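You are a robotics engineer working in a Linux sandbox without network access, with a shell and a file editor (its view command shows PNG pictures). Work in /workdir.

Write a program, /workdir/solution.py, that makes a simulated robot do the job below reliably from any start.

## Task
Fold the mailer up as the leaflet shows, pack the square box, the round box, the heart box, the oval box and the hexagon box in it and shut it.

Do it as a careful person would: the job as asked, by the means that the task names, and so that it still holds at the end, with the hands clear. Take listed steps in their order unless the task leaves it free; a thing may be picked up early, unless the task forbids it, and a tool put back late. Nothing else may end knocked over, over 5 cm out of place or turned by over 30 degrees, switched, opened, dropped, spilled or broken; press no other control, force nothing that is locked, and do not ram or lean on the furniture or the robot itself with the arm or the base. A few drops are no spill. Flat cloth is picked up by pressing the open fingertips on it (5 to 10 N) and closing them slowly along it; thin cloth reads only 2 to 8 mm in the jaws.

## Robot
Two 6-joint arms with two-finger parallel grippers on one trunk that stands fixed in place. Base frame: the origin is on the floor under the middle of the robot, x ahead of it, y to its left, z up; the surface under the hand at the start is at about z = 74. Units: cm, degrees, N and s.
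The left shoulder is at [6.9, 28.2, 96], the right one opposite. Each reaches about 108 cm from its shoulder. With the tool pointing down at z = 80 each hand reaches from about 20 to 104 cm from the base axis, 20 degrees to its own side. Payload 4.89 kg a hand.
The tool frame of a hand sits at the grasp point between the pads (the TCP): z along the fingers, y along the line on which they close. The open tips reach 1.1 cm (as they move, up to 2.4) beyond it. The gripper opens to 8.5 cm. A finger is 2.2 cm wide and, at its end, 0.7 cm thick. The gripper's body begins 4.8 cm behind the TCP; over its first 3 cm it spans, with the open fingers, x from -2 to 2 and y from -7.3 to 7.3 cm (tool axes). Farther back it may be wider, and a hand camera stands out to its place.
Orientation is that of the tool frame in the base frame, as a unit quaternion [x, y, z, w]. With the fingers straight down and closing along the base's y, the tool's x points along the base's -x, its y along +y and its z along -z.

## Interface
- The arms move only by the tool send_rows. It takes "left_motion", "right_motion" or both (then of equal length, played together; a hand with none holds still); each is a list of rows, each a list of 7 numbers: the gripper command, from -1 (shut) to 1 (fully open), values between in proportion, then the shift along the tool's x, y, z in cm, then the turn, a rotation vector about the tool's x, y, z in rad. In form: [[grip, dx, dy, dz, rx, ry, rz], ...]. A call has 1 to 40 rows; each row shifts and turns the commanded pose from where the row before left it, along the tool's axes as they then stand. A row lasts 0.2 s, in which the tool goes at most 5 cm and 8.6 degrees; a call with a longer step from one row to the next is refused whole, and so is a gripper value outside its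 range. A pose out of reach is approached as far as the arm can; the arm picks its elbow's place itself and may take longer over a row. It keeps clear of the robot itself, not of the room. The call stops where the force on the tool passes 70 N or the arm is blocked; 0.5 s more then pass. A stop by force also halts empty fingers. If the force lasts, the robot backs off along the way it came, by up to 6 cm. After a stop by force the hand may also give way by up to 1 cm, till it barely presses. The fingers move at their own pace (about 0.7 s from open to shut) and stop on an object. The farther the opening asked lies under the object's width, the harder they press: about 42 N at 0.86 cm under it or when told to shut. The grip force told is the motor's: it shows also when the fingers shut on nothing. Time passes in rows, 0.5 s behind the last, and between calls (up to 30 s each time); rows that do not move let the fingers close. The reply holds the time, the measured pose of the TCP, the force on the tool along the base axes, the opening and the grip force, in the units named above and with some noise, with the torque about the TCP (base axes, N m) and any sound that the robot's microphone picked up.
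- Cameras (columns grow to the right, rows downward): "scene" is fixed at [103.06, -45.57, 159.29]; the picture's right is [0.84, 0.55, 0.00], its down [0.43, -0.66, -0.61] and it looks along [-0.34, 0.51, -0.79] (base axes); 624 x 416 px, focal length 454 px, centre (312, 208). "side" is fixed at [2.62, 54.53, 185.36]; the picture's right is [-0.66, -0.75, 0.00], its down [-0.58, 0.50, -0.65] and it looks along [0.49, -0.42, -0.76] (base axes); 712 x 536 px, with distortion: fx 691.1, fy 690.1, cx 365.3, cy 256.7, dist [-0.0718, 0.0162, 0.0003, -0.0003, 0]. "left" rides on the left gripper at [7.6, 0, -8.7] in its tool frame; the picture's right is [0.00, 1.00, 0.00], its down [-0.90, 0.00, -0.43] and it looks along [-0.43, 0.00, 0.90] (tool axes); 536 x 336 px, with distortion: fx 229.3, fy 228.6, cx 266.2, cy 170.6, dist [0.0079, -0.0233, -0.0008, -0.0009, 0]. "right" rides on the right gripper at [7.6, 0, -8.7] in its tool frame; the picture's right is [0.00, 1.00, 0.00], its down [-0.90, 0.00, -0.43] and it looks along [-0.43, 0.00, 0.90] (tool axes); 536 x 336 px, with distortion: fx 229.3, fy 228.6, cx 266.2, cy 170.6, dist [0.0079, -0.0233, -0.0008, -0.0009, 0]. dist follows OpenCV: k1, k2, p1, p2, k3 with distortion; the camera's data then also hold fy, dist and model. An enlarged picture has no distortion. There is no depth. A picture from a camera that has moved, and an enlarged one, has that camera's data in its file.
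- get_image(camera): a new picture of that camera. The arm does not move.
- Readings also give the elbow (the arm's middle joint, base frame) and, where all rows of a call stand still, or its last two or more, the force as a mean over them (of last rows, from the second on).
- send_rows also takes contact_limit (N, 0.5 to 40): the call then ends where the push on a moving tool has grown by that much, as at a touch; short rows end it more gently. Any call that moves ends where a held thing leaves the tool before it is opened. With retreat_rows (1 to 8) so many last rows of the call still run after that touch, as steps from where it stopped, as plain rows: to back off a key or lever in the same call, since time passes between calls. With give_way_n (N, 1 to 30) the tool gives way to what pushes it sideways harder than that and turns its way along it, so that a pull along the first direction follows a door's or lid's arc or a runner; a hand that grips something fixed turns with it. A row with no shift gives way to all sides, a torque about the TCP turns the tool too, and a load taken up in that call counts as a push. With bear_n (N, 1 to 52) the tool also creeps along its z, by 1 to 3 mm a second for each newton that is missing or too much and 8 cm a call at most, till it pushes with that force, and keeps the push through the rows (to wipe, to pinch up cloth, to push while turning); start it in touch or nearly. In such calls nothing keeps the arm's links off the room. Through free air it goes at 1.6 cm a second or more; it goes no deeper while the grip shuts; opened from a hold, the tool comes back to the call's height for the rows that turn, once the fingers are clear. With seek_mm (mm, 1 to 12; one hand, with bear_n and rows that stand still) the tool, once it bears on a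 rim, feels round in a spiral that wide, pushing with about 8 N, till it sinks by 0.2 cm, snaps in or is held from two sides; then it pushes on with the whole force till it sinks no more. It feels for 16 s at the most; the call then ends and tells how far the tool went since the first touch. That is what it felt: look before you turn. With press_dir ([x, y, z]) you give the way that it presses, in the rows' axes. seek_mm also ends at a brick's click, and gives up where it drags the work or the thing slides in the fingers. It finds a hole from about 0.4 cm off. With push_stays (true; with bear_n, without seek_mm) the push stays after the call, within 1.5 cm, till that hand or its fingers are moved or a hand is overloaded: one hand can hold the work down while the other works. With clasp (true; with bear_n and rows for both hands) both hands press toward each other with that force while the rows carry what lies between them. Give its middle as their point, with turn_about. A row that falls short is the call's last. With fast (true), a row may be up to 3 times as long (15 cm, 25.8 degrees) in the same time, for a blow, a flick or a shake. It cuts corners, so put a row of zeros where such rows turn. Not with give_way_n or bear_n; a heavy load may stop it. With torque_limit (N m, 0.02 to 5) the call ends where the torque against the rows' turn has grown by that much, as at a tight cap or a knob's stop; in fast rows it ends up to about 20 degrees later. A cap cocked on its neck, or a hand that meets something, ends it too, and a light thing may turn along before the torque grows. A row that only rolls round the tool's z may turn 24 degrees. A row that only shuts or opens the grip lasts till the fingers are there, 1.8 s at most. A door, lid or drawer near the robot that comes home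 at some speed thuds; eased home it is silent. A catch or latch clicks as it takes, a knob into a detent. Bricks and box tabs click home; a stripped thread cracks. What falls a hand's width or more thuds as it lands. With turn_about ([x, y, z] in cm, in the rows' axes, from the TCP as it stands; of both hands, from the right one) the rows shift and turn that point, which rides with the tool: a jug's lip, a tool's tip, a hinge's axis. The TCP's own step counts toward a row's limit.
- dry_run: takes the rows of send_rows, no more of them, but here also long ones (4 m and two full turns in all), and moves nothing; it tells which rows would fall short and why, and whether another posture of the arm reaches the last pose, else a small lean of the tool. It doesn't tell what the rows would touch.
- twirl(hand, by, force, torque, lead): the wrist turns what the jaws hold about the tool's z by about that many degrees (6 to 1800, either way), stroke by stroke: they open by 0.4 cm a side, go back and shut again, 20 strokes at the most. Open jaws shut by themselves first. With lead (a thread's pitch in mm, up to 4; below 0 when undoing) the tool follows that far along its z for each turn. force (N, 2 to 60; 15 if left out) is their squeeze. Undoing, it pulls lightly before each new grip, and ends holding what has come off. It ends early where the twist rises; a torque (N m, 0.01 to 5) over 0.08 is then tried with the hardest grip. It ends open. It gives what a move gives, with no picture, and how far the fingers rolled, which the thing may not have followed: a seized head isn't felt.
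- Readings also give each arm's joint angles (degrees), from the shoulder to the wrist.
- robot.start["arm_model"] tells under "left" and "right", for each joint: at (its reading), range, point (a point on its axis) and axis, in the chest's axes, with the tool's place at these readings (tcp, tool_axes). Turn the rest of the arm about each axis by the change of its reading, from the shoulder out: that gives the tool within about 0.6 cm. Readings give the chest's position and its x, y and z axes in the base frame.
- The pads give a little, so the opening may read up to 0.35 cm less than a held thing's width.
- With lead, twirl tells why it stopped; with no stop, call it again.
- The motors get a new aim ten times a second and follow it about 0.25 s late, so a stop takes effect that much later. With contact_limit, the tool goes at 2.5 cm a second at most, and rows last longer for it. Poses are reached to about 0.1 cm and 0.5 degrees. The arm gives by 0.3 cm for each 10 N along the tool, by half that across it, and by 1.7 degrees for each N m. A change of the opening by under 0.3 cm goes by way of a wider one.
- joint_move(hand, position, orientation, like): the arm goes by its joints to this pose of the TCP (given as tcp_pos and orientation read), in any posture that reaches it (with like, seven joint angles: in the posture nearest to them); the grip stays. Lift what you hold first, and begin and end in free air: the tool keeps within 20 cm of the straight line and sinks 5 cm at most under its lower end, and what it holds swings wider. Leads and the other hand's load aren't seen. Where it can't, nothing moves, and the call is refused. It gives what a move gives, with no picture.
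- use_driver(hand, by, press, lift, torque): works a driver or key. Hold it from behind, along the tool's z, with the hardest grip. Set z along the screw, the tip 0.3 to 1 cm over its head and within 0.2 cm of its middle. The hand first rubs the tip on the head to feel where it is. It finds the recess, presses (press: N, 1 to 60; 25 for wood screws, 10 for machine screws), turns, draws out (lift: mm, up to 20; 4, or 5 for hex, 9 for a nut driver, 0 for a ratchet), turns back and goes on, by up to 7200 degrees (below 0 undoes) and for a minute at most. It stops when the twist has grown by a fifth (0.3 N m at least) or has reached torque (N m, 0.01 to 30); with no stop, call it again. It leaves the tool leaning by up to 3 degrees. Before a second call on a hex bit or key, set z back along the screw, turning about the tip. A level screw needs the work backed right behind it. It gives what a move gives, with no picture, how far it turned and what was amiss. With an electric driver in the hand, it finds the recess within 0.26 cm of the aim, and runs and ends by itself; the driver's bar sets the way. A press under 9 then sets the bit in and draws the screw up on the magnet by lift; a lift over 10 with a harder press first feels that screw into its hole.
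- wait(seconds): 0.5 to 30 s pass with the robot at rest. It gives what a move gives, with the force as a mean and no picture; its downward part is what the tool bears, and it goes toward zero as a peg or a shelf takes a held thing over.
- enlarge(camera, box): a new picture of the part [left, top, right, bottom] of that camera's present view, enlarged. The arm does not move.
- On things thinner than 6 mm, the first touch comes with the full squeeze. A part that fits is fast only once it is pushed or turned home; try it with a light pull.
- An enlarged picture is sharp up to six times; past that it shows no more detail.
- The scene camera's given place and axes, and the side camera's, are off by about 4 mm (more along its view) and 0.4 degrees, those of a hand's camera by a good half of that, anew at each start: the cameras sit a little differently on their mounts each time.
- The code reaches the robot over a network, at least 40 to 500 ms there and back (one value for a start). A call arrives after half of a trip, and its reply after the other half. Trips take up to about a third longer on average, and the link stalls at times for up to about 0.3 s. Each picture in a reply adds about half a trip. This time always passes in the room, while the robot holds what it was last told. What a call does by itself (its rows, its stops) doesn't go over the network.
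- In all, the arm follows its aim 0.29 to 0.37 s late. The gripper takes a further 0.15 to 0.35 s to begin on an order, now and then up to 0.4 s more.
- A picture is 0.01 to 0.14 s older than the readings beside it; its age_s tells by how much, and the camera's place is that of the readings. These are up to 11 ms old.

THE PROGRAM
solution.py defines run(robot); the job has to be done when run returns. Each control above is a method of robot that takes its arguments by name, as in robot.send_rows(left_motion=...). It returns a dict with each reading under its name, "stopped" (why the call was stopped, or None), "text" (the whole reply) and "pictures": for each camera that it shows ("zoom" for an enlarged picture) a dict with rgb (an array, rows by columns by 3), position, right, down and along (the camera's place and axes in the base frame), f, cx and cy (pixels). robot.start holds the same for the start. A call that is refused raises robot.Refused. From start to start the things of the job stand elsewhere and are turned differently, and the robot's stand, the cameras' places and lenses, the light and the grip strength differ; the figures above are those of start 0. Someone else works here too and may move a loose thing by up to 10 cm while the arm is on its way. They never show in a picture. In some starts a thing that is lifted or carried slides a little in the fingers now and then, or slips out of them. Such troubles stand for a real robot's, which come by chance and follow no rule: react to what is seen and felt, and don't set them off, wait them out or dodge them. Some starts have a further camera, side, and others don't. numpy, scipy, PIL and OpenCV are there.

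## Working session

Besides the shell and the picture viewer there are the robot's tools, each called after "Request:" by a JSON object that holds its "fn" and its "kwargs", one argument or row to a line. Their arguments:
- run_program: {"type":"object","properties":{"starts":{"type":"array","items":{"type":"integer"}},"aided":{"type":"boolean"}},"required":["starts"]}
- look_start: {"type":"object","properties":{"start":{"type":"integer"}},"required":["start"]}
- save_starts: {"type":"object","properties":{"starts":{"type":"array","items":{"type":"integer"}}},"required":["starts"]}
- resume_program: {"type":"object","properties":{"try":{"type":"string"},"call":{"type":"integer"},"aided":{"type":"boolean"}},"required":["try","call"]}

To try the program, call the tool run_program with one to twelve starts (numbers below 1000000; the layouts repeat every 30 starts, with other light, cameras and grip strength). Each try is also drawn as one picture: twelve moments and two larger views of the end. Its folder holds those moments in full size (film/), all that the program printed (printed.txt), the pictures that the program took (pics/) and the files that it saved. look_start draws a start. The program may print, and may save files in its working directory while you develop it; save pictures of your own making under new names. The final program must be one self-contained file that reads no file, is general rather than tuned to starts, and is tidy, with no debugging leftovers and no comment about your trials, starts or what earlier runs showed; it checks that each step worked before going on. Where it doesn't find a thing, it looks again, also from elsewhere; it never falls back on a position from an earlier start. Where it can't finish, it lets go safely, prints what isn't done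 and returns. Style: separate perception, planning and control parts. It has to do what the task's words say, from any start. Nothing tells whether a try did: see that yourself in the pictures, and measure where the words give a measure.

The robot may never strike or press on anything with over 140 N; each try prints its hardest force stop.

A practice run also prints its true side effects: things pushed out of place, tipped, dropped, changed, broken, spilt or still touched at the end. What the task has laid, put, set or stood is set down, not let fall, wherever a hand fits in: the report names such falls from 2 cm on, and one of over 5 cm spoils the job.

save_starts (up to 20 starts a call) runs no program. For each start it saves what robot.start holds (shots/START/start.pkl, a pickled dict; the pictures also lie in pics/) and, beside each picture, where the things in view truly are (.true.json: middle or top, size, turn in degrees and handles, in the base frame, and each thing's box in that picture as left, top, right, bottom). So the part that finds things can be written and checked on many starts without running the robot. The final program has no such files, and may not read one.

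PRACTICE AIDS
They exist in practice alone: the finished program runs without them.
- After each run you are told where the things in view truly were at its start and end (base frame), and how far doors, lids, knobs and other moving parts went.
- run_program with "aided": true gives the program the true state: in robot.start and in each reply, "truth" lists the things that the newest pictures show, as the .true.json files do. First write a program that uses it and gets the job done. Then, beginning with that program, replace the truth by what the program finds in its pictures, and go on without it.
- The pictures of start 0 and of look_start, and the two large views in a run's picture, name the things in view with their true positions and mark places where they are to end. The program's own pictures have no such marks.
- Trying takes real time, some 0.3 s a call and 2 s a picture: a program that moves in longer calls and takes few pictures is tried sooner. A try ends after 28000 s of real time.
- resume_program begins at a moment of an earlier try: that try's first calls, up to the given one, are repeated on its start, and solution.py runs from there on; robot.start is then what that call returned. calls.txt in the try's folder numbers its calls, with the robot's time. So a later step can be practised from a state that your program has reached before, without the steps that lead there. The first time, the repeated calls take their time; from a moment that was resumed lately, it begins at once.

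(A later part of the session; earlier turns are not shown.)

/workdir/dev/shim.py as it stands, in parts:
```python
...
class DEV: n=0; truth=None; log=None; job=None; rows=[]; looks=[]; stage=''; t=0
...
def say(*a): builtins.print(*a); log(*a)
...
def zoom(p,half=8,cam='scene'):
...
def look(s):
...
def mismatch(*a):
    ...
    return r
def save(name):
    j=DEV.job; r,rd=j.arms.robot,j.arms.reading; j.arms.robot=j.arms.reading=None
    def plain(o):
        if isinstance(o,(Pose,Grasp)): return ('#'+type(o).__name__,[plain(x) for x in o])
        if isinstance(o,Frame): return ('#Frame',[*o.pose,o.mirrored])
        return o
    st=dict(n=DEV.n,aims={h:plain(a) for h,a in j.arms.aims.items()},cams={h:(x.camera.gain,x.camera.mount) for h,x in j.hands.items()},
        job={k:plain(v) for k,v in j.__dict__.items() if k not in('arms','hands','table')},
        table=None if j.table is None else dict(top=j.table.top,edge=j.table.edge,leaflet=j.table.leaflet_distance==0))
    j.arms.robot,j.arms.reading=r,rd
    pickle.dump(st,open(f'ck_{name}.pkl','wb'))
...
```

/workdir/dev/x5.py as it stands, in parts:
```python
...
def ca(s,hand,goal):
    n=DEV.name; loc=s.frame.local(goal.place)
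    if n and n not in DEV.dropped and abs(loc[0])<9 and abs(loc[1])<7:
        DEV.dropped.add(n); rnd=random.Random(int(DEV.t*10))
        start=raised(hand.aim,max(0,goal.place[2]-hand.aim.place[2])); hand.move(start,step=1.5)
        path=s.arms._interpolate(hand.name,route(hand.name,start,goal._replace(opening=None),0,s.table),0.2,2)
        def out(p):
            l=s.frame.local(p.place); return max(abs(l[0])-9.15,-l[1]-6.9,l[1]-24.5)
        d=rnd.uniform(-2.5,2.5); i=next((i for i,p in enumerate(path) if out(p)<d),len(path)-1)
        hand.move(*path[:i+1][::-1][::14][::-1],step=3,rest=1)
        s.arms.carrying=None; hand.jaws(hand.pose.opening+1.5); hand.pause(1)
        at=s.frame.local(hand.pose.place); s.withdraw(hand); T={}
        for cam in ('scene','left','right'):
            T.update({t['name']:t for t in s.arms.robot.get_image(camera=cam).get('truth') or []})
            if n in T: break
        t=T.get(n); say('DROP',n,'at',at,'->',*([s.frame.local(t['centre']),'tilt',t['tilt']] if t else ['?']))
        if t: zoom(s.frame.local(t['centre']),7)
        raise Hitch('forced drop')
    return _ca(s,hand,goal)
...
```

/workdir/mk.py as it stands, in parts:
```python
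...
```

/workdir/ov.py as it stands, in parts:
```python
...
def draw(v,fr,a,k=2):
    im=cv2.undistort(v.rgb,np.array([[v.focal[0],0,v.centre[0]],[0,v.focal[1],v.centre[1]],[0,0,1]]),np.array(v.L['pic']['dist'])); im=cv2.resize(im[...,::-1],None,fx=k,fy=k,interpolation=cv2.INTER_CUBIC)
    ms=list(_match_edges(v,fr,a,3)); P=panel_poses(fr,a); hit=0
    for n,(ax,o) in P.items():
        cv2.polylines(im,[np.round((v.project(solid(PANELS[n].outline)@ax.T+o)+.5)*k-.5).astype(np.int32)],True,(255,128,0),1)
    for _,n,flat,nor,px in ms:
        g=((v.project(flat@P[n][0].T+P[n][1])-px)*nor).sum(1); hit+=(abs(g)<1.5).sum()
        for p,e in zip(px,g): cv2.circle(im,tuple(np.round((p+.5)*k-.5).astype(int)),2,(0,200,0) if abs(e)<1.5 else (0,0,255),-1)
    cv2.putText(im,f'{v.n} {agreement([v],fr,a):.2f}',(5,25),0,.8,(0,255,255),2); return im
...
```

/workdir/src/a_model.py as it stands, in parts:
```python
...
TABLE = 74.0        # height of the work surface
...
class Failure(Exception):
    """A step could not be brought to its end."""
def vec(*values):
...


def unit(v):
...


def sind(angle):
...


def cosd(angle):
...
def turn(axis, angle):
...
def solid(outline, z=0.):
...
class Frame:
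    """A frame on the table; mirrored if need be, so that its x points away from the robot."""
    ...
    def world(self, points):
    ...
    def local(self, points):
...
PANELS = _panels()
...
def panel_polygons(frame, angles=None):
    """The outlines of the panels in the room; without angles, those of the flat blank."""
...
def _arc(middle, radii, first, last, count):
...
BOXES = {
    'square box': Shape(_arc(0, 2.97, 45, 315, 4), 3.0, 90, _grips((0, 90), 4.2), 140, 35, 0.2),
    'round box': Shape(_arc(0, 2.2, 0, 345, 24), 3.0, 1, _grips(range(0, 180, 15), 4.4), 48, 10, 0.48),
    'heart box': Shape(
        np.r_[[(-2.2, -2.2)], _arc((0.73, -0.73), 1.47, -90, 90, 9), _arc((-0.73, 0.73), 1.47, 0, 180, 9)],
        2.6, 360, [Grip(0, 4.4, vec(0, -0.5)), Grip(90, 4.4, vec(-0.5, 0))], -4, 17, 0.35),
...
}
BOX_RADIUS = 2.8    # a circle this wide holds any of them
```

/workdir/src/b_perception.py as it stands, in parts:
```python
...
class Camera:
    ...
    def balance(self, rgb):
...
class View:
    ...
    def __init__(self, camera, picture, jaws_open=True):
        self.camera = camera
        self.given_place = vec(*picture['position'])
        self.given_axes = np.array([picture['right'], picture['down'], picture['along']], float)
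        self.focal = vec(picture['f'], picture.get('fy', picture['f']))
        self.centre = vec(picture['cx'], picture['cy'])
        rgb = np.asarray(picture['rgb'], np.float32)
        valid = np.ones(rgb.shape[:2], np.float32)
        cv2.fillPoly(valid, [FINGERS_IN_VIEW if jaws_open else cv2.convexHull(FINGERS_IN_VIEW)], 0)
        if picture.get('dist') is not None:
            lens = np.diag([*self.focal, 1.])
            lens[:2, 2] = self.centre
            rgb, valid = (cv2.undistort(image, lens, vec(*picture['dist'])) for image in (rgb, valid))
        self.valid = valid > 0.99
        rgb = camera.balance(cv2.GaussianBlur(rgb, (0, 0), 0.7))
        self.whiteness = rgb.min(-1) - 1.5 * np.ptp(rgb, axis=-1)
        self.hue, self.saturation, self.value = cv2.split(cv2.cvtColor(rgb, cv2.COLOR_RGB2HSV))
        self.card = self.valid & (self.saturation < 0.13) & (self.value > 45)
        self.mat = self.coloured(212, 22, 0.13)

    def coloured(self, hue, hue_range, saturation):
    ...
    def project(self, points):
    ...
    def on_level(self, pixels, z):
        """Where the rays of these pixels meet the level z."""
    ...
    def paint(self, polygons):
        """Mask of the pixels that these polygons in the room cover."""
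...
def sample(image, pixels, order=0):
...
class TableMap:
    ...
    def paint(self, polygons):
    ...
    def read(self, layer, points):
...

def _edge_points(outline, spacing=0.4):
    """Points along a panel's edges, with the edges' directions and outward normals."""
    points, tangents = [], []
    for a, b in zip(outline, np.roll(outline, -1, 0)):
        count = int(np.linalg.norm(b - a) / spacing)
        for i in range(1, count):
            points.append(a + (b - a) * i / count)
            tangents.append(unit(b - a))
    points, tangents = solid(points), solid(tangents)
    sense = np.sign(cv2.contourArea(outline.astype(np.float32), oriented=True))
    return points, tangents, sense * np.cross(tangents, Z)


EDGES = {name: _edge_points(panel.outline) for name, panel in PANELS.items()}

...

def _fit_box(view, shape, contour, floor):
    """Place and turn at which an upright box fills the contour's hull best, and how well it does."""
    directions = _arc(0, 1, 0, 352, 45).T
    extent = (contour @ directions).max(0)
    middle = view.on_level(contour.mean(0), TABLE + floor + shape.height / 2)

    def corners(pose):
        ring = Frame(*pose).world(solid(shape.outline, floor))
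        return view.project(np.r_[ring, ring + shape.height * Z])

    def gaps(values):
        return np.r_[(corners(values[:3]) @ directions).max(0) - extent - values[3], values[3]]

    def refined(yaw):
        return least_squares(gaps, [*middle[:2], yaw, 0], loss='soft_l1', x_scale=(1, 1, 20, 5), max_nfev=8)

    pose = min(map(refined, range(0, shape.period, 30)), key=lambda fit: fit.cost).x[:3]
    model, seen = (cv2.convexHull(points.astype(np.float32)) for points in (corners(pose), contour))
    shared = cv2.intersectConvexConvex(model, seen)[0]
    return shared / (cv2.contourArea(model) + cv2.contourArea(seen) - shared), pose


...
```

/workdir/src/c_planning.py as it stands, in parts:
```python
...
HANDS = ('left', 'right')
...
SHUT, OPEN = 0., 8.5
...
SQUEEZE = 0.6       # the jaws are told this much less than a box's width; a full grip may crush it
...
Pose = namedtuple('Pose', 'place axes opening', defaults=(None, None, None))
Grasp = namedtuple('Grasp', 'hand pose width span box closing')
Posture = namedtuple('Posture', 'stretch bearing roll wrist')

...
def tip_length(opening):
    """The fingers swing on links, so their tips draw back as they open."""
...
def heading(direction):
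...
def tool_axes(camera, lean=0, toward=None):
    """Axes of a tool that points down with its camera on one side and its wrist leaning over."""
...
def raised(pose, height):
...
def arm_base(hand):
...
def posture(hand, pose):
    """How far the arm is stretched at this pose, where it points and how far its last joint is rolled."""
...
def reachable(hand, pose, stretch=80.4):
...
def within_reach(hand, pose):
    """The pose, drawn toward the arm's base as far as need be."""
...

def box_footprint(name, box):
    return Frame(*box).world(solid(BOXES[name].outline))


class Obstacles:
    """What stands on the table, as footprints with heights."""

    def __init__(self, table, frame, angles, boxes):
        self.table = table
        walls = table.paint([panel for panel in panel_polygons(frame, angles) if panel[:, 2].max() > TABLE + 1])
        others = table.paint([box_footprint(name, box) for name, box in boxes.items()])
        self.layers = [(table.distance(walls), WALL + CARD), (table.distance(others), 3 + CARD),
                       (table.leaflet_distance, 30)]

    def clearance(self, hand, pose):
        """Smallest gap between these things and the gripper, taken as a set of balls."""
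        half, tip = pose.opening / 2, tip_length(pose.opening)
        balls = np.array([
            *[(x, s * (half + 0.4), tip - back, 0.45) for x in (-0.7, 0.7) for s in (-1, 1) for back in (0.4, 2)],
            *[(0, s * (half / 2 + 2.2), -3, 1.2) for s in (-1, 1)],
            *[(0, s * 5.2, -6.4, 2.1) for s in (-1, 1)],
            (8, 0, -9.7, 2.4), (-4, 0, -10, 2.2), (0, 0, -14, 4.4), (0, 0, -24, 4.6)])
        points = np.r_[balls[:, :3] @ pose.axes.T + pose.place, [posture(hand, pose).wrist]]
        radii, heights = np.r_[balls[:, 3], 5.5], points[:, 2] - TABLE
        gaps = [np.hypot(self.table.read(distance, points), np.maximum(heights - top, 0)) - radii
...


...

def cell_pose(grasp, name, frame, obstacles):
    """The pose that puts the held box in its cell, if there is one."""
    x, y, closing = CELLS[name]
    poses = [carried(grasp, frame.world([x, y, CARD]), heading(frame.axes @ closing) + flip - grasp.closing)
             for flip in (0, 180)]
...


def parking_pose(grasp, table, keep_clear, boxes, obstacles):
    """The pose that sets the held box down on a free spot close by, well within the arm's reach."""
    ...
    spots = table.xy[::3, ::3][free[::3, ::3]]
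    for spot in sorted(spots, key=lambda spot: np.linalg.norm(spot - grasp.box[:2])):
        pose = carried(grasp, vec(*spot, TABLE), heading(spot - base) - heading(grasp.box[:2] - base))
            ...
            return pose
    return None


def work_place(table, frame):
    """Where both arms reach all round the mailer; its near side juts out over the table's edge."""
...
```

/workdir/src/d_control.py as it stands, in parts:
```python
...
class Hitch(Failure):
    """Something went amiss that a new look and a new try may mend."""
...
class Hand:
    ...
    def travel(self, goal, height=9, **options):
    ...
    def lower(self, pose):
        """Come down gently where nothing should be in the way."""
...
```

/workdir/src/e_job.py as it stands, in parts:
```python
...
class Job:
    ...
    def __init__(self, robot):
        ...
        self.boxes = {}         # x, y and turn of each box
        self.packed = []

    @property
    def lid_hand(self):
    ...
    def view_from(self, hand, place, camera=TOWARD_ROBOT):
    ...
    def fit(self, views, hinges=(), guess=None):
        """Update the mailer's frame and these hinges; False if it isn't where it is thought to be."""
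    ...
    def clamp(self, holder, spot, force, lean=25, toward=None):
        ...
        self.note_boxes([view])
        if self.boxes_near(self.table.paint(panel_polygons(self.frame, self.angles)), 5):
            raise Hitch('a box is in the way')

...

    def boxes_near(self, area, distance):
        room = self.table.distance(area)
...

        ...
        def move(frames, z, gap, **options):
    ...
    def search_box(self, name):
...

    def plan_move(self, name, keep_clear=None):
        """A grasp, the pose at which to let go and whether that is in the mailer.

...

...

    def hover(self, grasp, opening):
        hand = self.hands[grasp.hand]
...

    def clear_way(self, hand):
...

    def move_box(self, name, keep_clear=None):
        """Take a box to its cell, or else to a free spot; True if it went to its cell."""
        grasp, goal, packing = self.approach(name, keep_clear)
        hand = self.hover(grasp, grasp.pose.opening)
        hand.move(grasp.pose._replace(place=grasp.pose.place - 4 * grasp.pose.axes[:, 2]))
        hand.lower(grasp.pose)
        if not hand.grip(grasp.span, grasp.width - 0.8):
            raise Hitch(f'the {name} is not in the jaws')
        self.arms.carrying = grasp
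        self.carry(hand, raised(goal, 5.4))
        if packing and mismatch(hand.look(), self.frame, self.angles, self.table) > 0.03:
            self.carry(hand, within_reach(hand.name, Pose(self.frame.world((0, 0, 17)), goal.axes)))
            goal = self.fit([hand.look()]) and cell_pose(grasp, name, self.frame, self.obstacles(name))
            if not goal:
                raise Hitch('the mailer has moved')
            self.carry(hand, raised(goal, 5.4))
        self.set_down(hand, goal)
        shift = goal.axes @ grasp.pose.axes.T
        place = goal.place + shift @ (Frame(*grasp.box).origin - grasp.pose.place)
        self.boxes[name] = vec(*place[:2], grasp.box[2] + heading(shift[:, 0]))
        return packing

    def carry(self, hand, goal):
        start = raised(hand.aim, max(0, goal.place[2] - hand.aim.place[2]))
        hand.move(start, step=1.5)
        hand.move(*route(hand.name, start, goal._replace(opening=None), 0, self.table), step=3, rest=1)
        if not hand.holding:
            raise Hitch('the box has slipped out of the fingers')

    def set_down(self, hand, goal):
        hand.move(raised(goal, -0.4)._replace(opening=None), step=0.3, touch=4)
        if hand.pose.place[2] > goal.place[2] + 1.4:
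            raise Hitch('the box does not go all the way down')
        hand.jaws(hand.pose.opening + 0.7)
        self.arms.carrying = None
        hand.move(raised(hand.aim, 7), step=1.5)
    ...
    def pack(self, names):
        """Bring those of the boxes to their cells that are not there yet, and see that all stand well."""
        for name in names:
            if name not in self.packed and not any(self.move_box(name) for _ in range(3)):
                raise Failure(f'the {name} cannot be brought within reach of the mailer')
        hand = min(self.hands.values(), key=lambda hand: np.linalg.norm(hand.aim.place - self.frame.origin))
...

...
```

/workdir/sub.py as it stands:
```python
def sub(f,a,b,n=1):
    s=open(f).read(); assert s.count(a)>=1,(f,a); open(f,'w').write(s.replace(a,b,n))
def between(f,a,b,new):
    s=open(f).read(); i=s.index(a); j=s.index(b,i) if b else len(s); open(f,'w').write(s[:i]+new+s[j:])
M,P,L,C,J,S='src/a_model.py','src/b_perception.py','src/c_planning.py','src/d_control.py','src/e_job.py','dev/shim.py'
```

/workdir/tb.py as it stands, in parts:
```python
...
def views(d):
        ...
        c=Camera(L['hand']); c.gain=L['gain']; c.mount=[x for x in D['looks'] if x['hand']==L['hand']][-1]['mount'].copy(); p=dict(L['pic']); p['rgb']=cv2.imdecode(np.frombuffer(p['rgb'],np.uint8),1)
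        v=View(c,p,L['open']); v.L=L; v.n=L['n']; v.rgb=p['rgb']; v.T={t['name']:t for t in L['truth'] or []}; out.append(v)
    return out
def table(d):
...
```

```bash
cd /workdir && cp -r src src_bak1 && python3 - <<'E'
from sub import *
sub(M,"BOX_RADIUS = 2.8    # a circle this wide holds any of them\n",'''INLAY = 0.79        # a box's top bears a gold line: its outline, shrunk by this much

# A box that stands on the table is its x, y and turn; in any other position it is a Body.
Body = namedtuple('Body', 'middle axes')


def standing(name, box, floor=0.):
    return Body(vec(*box[:2], TABLE + floor + BOXES[name].height / 2), turn(Z, box[2]))


def stands(name, body):
    return body.axes[2, 2] > cosd(12) and body.middle[2] < TABLE + BOXES[name].height / 2 + 0.9


def box_corners(name, body):
    shape = BOXES[name]
    rings = np.concatenate([solid(shape.outline, end * shape.height / 2) for end in (-1, 1)])
    return rings @ body.axes.T + body.middle
''')
sub(P,"""        rgb = camera.balance(cv2.GaussianBlur(rgb, (0, 0), 0.7))
""","""        self.rgb = rgb = camera.balance(cv2.GaussianBlur(rgb, (0, 0), 0.7))
""")
between(P,"def _fit_box(",None,'''COMPASS = _arc(0, 1, 0, 352, 45).T      # a blob is compared with a box by its extent in these directions


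def _blobs(view, name, table):
    """Contours of the patches on the table that have the box's colour and about its size."""
    shape = BOXES[name]
    mask = view.coloured(shape.hue, shape.hue_range, shape.saturation)
    rows, columns = np.nonzero(mask)
    ground = view.on_level(np.c_[columns, rows], TABLE)
    mask[rows, columns] = table.read(table.distance(table.top), ground) < table.RIM - 0.5 + 2 * (shape.hue < 90)
    mask = cv2.morphologyEx(mask.astype(np.uint8), cv2.MORPH_OPEN, np.ones((3, 3)))
    mask = cv2.morphologyEx(mask, cv2.MORPH_CLOSE, np.ones((5, 5)))
    return [contour[:, 0] for contour in cv2.findContours(mask, cv2.RETR_EXTERNAL, cv2.CHAIN_APPROX_SIMPLE)[0]
            if 7 < cv2.contourArea(view.on_level(contour[:, 0], TABLE + 1.5)[:, :2].astype(np.float32)) < 70]


def _overshoot(view, blob, corners):
    return (view.project(corners) @ COMPASS).max(0) - (blob @ COMPASS).max(0)


def _overlap(view, blob, corners):
    model, seen = (cv2.convexHull(points.astype(np.float32)) for points in (view.project(corners), blob))
    shared = cv2.intersectConvexConvex(model, seen)[0]
    return shared / (cv2.contourArea(model) + cv2.contourArea(seen) - shared)


def find_box(view, name, table, floor=0.):
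    """How well the box shows in this view as one that stands (0 to 1), and its x, y and turn."""
    def corners(box):
        return box_corners(name, standing(name, box, floor))

    def refined(blob, yaw):
        def gaps(values):
            return np.r_[_overshoot(view, blob, corners(values)) - values[3], values[3]]

        middle = view.on_level(blob.mean(0), TABLE + floor + BOXES[name].height / 2)
        return least_squares(gaps, [*middle[:2], yaw, 0], loss='soft_l1', x_scale=(1, 1, 20, 5), max_nfev=8)

    best = 0, None
    for blob in _blobs(view, name, table):
        box = min((refined(blob, yaw) for yaw in range(0, BOXES[name].period, 30)), key=lambda fit: fit.cost).x[:3]
        best = max(best, (_overlap(view, blob, corners(box)), box), key=lambda result: result[0])
    return best


def _inlay(view, name, body):
    """How squarely the view shows the face that is taken for the top, and how clear a line is on it."""
    shape, ring = BOXES[name], EDGES[name][0]

    def pixels(scale):
        return view.project((scale * ring + shape.height / 2 * Z) @ body.axes.T + body.middle)

    colours = np.array([[sample(channel, pixels(INLAY + step), 1) for channel in cv2.split(view.rgb)]
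                        for step in np.linspace(-0.16, 0.16, 9)])
    ridges = np.linalg.norm(2 * colours[3:-3] - colours[:-6] - colours[6:], axis=1)
    free = sample(view.coloured(shape.hue, shape.hue_range, shape.saturation), pixels(0.6)).mean()
    return (free * unit(view.pose()[0] - body.middle) @ body.axes[:, 2],
            np.median(ridges / np.linalg.norm(colours[3:-3], axis=1), axis=1).max())


def find_body(views, name, table):
    """How well the box shows in these views from several sides (0 to 1), and how it lies."""
    seen = [(view, max(blobs, key=cv2.contourArea)) for view in views if (blobs := _blobs(view, name, table))]
    if len(seen) < 2:
        return 0, None

    def body(values):
        return Body(values[:3], Rotation.from_rotvec(values[3:6]).as_matrix())

    def gaps(values):
        corners = box_corners(name, body(values))
        gap = np.concatenate([_overshoot(view, blob, corners) for view, blob in seen]) - values[6]
        return np.r_[np.where(gap > 0, np.sqrt(np.log1p(gap ** 2)), gap), 3 * values[6]]    # walls may hide a part

    middle = least_squares(lambda point: np.concatenate([view.project(point) - blob.mean(0) for view, blob in seen]),
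                           seen[0][0].on_level(seen[0][1].mean(0), TABLE + 2)).x
    turns = [Rotation.from_euler('ZXZ', angles, degrees=True).as_rotvec()
             for angles in product(range(0, 360, 30), (0, 45, 90), range(0, BOXES[name].period, 30))]
    guesses = sorted((np.r_[middle, rotation, 0] for rotation in np.unique(np.round(turns, 3), axis=0)),
                     key=lambda values: np.sum(gaps(values) ** 2))
    found = body(min((least_squares(gaps, guess, loss='soft_l1', max_nfev=20) for guess in guesses[:16]),
                     key=lambda fit: fit.cost).x)
    score = np.median([_overlap(view, blob, box_corners(name, found)) for view, blob in seen])

    # Each shape is its own mirror image, so only the gold line tells its top from its bottom.
    both = found, Body(found.middle, found.axes @ turn(X + Y if name == 'heart box' else X, 180))
    _, line, side = max((*_inlay(view, name, both[side]), side) for view, _ in seen for side in (0, 1))
    return score, both[side if line > 0.07 else 1 - side]
''')
sub(P,"EDGES = {name: _edge_points(panel.outline) for name, panel in PANELS.items()}","EDGES = {name: _edge_points(thing.outline, 0.1 if name in BOXES else 0.4) for name, thing in {**PANELS, **BOXES}.items()}")
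sub(P,"def _edge_points(outline, spacing=0.4):","def _edge_points(outline, spacing):")

sub(L,"Grasp = namedtuple('Grasp', 'hand pose width span box closing')\n","""# A hold is a way to take a box; `swing` is by how much the tool is to lean back before it lets go.
Hold = namedtuple('Hold', 'point width closing lean swing cost')
Grasp = namedtuple('Grasp', 'hand pose hold span rotation foot')
""")
between(L,"def box_footprint(","class Obstacles",'')
sub(L,"others = table.paint([box_footprint(name, box) for name, box in boxes.items()])","others = table.paint([Frame(*box).world(solid(BOXES[name].outline)) for name, box in boxes.items()])")
between(L,"    def clearance(self","def cell_pose(",'''    def clearance(self, hand, pose, closed=None):
        """Smallest gap between these things and the gripper, taken as a set of balls, as it closes so far."""
        half, tip = pose.opening / 2, tip_length(pose.opening)
        fingers = [(x, s * (y + 0.4), tip - back, 0.45) for x, s, y, back in product(
            (-0.7, 0.7), (-1, 1), np.linspace(half, closed / 2, 4) if closed else [half], (0.4, 2))]
        balls = np.array([
            *fingers, *[(0, s * (half / 2 + 2.2), -3, 1.2) for s in (-1, 1)],
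            *[(0, s * 5.2, -6.4, 2.1) for s in (-1, 1)],
            (8, 0, -9.7, 2.4), (-4, 0, -10, 2.2), (0, 0, -14, 4.4), (0, 0, -24, 4.6)])
        points = np.r_[balls[:, :3] @ pose.axes.T + pose.place, [posture(hand, pose).wrist]]
        radii, heights = np.r_[balls[:, 3], 5.5], points[:, 2] - TABLE
        gaps = [np.hypot(self.table.read(distance, points), np.maximum(heights - top, 0)) - radii
                for distance, top in self.layers]
        return min(np.min(gaps), (heights - radii)[len(fingers):].min())


def standing_holds(name, box, leans, skews=(0,)):
    shape = BOXES[name]
    return [Hold(Frame(*box).world([*grip.point, shape.height - 0.9]), grip.width,
                 box[2] + grip.angle + flip + skew, lean, 0, abs(lean) / 10 + abs(skew) / 8)
            for grip, flip, lean, skew in product(shape.grips, (0, 180), leans, skews)]


def righting_holds(name, body):
    """Holds that turn a box toward standing, and as a second choice those that only get it out."""
    top = body.axes[:, 2]
    tilt = np.degrees(np.arccos(top[2]))
    if 15 < tilt < 165:
        ways = [(heading(top) - 90, min(tilt - 15, 80), 0), (heading(top) - 90, 0, 10), (heading(top), 0, 10)]
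    else:
        closings = [heading(body.axes @ turn(Z, grip.angle) @ X) for grip in BOXES[name].grips]
        ways = [(closing, 80 * (tilt > 90), 0) for closing in closings] + [(closing, 0, 10) for closing in closings]
    holds = []
    for (closing, swing, cost), sense, extra in product(ways, (1, -1), (0, -10, 10)):
        across = turn(Z, closing) @ X
        extent = (box_corners(name, body) - body.middle) @ across
        point = body.middle + (extent.max() + extent.min()) / 2 * across + 0.4 * top * (1 if tilt < 135 else -1)
        holds.append(Hold(point, np.ptp(extent), closing + 90 * (1 - sense), sense * (swing / 2 + extra),
                          sense * swing, cost + abs(extra) / 10))
    return holds


def make_grasp(hand, name, body, hold):
    """`foot` is the point that comes to rest on the table under the box's middle, after the rotation."""
    camera = turn(Z, hold.closing) @ Y
    axes, corners = tool_axes(camera, hold.lean), box_corners(name, body) - body.middle
    rotation = tool_axes(camera, hold.lean - hold.swing) @ axes.T
    pads = vec(*hold.point[:2], max(hold.point[2], TABLE + 1.7 + 0.5 * abs(sind(hold.lean))))
    span = np.ptp(corners @ axes[:, 1])
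    pose = Pose(pads - axes[:, 2] * (tip_length(hold.width) - 1), axes, span)
    return Grasp(hand, pose, hold, span, rotation, body.middle + (corners @ rotation[2]).min() * rotation[2])


def carried(grasp, place, spin):
    """The pose at which the held box rests at a place, spun by an angle."""
    rotation = turn(Z, spin) @ grasp.rotation
    return Pose(place + rotation @ (grasp.pose.place - grasp.foot), rotation @ grasp.pose.axes, grasp.hold.width + 0.7)


def ranked_grasps(name, body, holds, obstacles):
    """The grasps that the arms can make, the best first."""
    found = []
    for hand, hold in product(HANDS, holds):
        grasp = make_grasp(hand, name, body, hold)
        arm = posture(hand, grasp.pose)
        for margin in (2.2, 1.0) if reachable(hand, grasp.pose, 81.2) else ():
            pose = grasp.pose._replace(opening=grasp.span + margin)
            gap = obstacles.clearance(hand, pose, hold.width - SQUEEZE)
            if gap > -0.2:
                found.append((hold.cost + abs(arm.roll) / 150 - margin - 4 * min(gap, 0.8) + arm.stretch / 20
                              + 2 * max(arm.stretch - 79.5, 0), grasp._replace(pose=pose)))
            if gap > 0.8:
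                break
    return [grasp for _, grasp in sorted(found, key=lambda item: item[0])]


''')
sub(L,"flip - grasp.closing)","flip - grasp.hold.closing)")
between(L,"    for spot in sorted(spots","    return None\n\n\ndef work_place",'''    spots = sorted(spots, key=lambda spot: np.linalg.norm(spot - grasp.foot[:2]))
    for spot, spin in product(spots, (0, 90, -90, 180) if grasp.hold.swing else (0,)):
        pose = carried(grasp, vec(*spot, TABLE), spin + heading(spot - base) - heading(grasp.foot[:2] - base))
        if reachable(grasp.hand, pose) and obstacles.clearance(grasp.hand, pose) > 0.4:
            return pose
''')

sub(J,"        self.packed = []\n","        self.packed = []\n        self.upset = set()      # boxes that may have fallen over\n")
between(J,"    def plan_move(","    def hover(",'''    def examine(self, name):
        """Look at a box from all sides, to see how it lies."""
        for _ in range(3):
            place = vec(*self.boxes[name][:2], TABLE + self.headroom + 2)
            hand = min(self.hands.values(), key=lambda hand: np.linalg.norm(place - arm_base(hand.name)))
            self.clear_way(hand)
            obstacles, views = self.obstacles(name), []
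            for camera in _arc(0, 1, 45, 315, 4):
                pose = within_reach(hand.name, Pose(place + (*4 * camera, 0), tool_axes(camera), OPEN))
                if reachable(hand.name, pose) and obstacles.clearance(hand.name, pose) > 2:
                    hand.travel(pose, rest=1)
                    views.append(hand.look())
            score, body = find_body(views, name, self.table)
            if score > 0.5:
                self.boxes[name] = vec(*body.middle[:2], heading(body.axes[:, 0]))
            else:
                self.search_box(name)
            if score > 0.75 and np.linalg.norm((body.middle - place)[:2]) < 4:
                return body
        raise Hitch(f'the {name} is not seen clearly')

    def plan_parking(self, name, body, choices, keep_clear):
        obstacles = self.obstacles(name)
        if keep_clear is None:
            keep_clear = self.mailer_area()
        others = {other: box for other, box in self.boxes.items() if other != name}
        for holds in choices:
            for grasp in ranked_grasps(name, body, holds, obstacles)[:12]:
                goal = parking_pose(grasp, self.table, keep_clear, others, obstacles)
                if goal is not None:
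                    return grasp, goal, False
        raise Failure(f'no grasp of the {name} is within reach')

    def plan_move(self, name, keep_clear):
        """A grasp, the pose at which to let go and whether that is in the mailer.

        A box that cannot go straight into its cell is parked first, as is one that is only in the way.
        """
        box, obstacles = self.boxes[name], self.obstacles(name)
        body = standing(name, box)
        if keep_clear is None:
            for grasp in ranked_grasps(name, body, standing_holds(name, box, (0, -10, 10, -20, 20)), obstacles):
                goal = cell_pose(grasp, name, self.frame, obstacles)
                if goal is not None:
                    return grasp, goal, True
        skews = (0, -20, 20, -40, 40) if BOXES[name].period > 1 else (0,)
        return self.plan_parking(name, body, [standing_holds(name, box, (0, -12, 12, -24, 24)),
                                              standing_holds(name, box, (-50, -42, -30, 0, 30, 42, 50), skews)],
                                 keep_clear)

    def approach(self, name, keep_clear):
        """Hover over a box until it is seen just where the grasp expects it; returns the plan."""
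        if name not in self.boxes:
            self.search_box(name)
        for _ in range(4):
            if name in self.upset:
                body = self.examine(name)
                if not stands(name, body):
                    return self.plan_parking(name, body, [righting_holds(name, body)], keep_clear)
                self.upset.remove(name)
            expected = self.boxes[name]
            hand = self.hover(self.plan_move(name, keep_clear)[0], OPEN)
            score, box = find_box(hand.look(), name, self.table)
            if score > 0.7 and np.linalg.norm(box[:2] - expected[:2]) < 2:
                self.boxes[name] = box
                return self.plan_move(name, keep_clear)
            if score < 0.7:
                score, box = find_box(self.view_from(hand, (*expected[:2], TABLE + 24)), name, self.table)
            if score > 0.5:
                self.boxes[name] = box
            else:
                self.search_box(name)
            if score < 0.8:
                self.upset.add(name)
        raise Hitch(f'the {name} is not seen clearly')

''')
between(J,"    def move_box(","    def carry(",'''    def move_box(self, name, keep_clear=None):
        """Take a box to its cell, or else to a free spot; True if it went to its cell."""
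        grasp, goal, packing = self.approach(name, keep_clear)
        was_upright = name not in self.upset
        self.upset.add(name)
        hand = self.pick(name, grasp)
        self.carry(hand, raised(goal, 5.4))
        if packing and mismatch(hand.look(), self.frame, self.angles, self.table) > 0.03:
            self.carry(hand, within_reach(hand.name, Pose(self.frame.world((0, 0, 17)), goal.axes)))
            goal = self.fit([hand.look()]) and cell_pose(grasp, name, self.frame, self.obstacles(name))
            if not goal:
                raise Hitch('the mailer has moved')
            self.carry(hand, raised(goal, 5.4))
        self.set_down(hand, goal)
        if was_upright:
            self.upset.remove(name)
        shift = goal.axes @ grasp.pose.axes.T
        place = goal.place + shift @ (grasp.foot - grasp.pose.place)
        self.boxes[name] = vec(*place[:2], self.boxes[name][2] + heading(shift[:, 0]))
        return packing

    def pick(self, name, grasp):
        hand = self.hover(grasp, grasp.pose.opening)
        hand.move(grasp.pose._replace(place=grasp.pose.place - 4 * grasp.pose.axes[:, 2]))
        hand.lower(grasp.pose)
        if not hand.grip(grasp.span, grasp.hold.width - 0.8):
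            raise Hitch(f'the {name} is not in the jaws')
        self.arms.carrying = grasp
        if name in self.boxes_near(self.mailer_area(), 3.5):
            self.carry(hand, raised(grasp.pose, 5.4))
            if mismatch(hand.look(), self.frame, self.angles, self.table) > 0.12:
                raise Hitch('the mailer has come up with the box')
        return hand

''')
sub(J,"self.boxes_near(self.table.paint(panel_polygons(self.frame, self.angles)), 5)","self.boxes_near(self.mailer_area(), 5)")
sub(J,"    def boxes_near(","""    def mailer_area(self):
        return self.table.paint(panel_polygons(self.frame, self.angles))

    def boxes_near(""")
sub(J,"self.move_box(name) for _ in range(3))","self.move_box(name) for _ in range(6))")
sub(J,"""        for name in names:
            if name not in self.packed:
                raise Hitch(f'the {name} does not stand in its place')""","""        astray = [name for name in names if name not in self.packed]
        self.upset.update(astray)
        if astray:
            raise Hitch(f'the {astray[0]} does not stand in its place')""")
sub(S,"def save(name):","""_fy=find_body
def find_body(views,name,*a):
    r=_fy(views,name,*a); t={t['name']:t for v in views for t in v.truth}.get(name)
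    if r[1] is not None: say(f'   BODY {[v.n for v in views]} {name} {r[0]:.2f} {DEV.job.frame.local(r[1].middle)} top={r[1].axes[:,2]}',*([r[1].middle-t['centre'],t['tilt']] if t else []))
    return r
def save(name):""")
sub('dev/x5.py',"        if t: zoom(s.frame.local(t['centre']),7)\n","")
sub('tb.py',"v.rgb=p['rgb'];","v.raw=p['rgb'];"); sub('ov.py',"cv2.undistort(v.rgb,","cv2.undistort(v.raw,")
E
grep -n "BOX_RADIUS\|grasp.box\|grasp.width\|box_footprint" src/*.py dev/shim.py; python3 mk.py exp=dev/x5.py until=9; python3 tb.py runs/056_start15 2>&1 | tail -12
```

```text
('heart box', np.False_) 19 med [ 0.94  0.65  0.73 44.52  0.16] p5 [ 0.86  0.61  0.33 43.02  0.14] p95 [ 0.97  0.74  1.   45.84  0.23]
('heart box', np.True_) 4 med [ 0.78  0.6   0.6  45.4   0.16] p5 [ 0.52 -0.35 -0.89 39.21  0.13] p95 [ 0.96  0.88  0.67 70.44  0.16]
('hexagon box', np.False_) 22 med [ 0.87 -0.17  0.08  0.93  0.03] p5 [ 0.51 -0.41 -0.57 -3.03  0.03] p95 [ 0.9  -0.08  0.79  4.49  0.05]
('hexagon box', np.True_) 1 med [ 0.94 -0.04 -0.04  0.51  0.03] p5 [ 0.94 -0.04 -0.04  0.51  0.03] p95 [ 0.94 -0.04 -0.04  0.51  0.03]
('oval box', np.False_) 20 med [ 0.93 -0.08  0.01  0.17  0.09] p5 [ 0.85 -0.26 -0.35 -6.06  0.08] p95 [0.97 0.01 0.35 4.76 0.11]
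('oval box', np.True_) 5 med [ 0.98  0.02 -0.02  0.89  0.09] p5 [  0.57  -0.03  -0.07 -72.7    0.08] p95 [0.98 1.   0.17 1.1  0.09]
('round box', np.False_) 27 med [ 0.91 -0.26 -0.07 -0.08  0.02] p5 [ 0.56 -0.54 -1.17 -0.4   0.02] p95 [0.95 0.18 0.59 0.45 0.03]
('round box', np.True_) 6 med [ 0.95 -0.12  0.03  0.36  0.02] p5 [ 0.67 -0.4  -0.05 -0.07  0.02] p95 [ 0.96 -0.04  0.16  0.44  0.03]
('square box', np.False_) 18 med [ 0.82 -0.01  0.03  1.58  0.05] p5 [ 0.73 -0.12 -0.38 -5.59  0.04] p95 [0.94 0.14 0.38 4.33 0.06]
('square box', np.True_) 4 med [0.97 0.06 0.02 0.44 0.05] p5 [ 0.55 -0.05 -0.12 -0.03  0.04] p95 [ 0.97  1.07  0.16 36.44  0.05]
```

```bash
cd /workdir && python3 - <<'E'
from sub import *
sub(P,"""turn(X + Y if name == 'heart box' else X, 180))""","""turn([*BOXES[name].outline[0], 0], 180))""")
E
python3 mk.py exp=dev/x5.py until=9 tries=4
```

```text
(no output)
```

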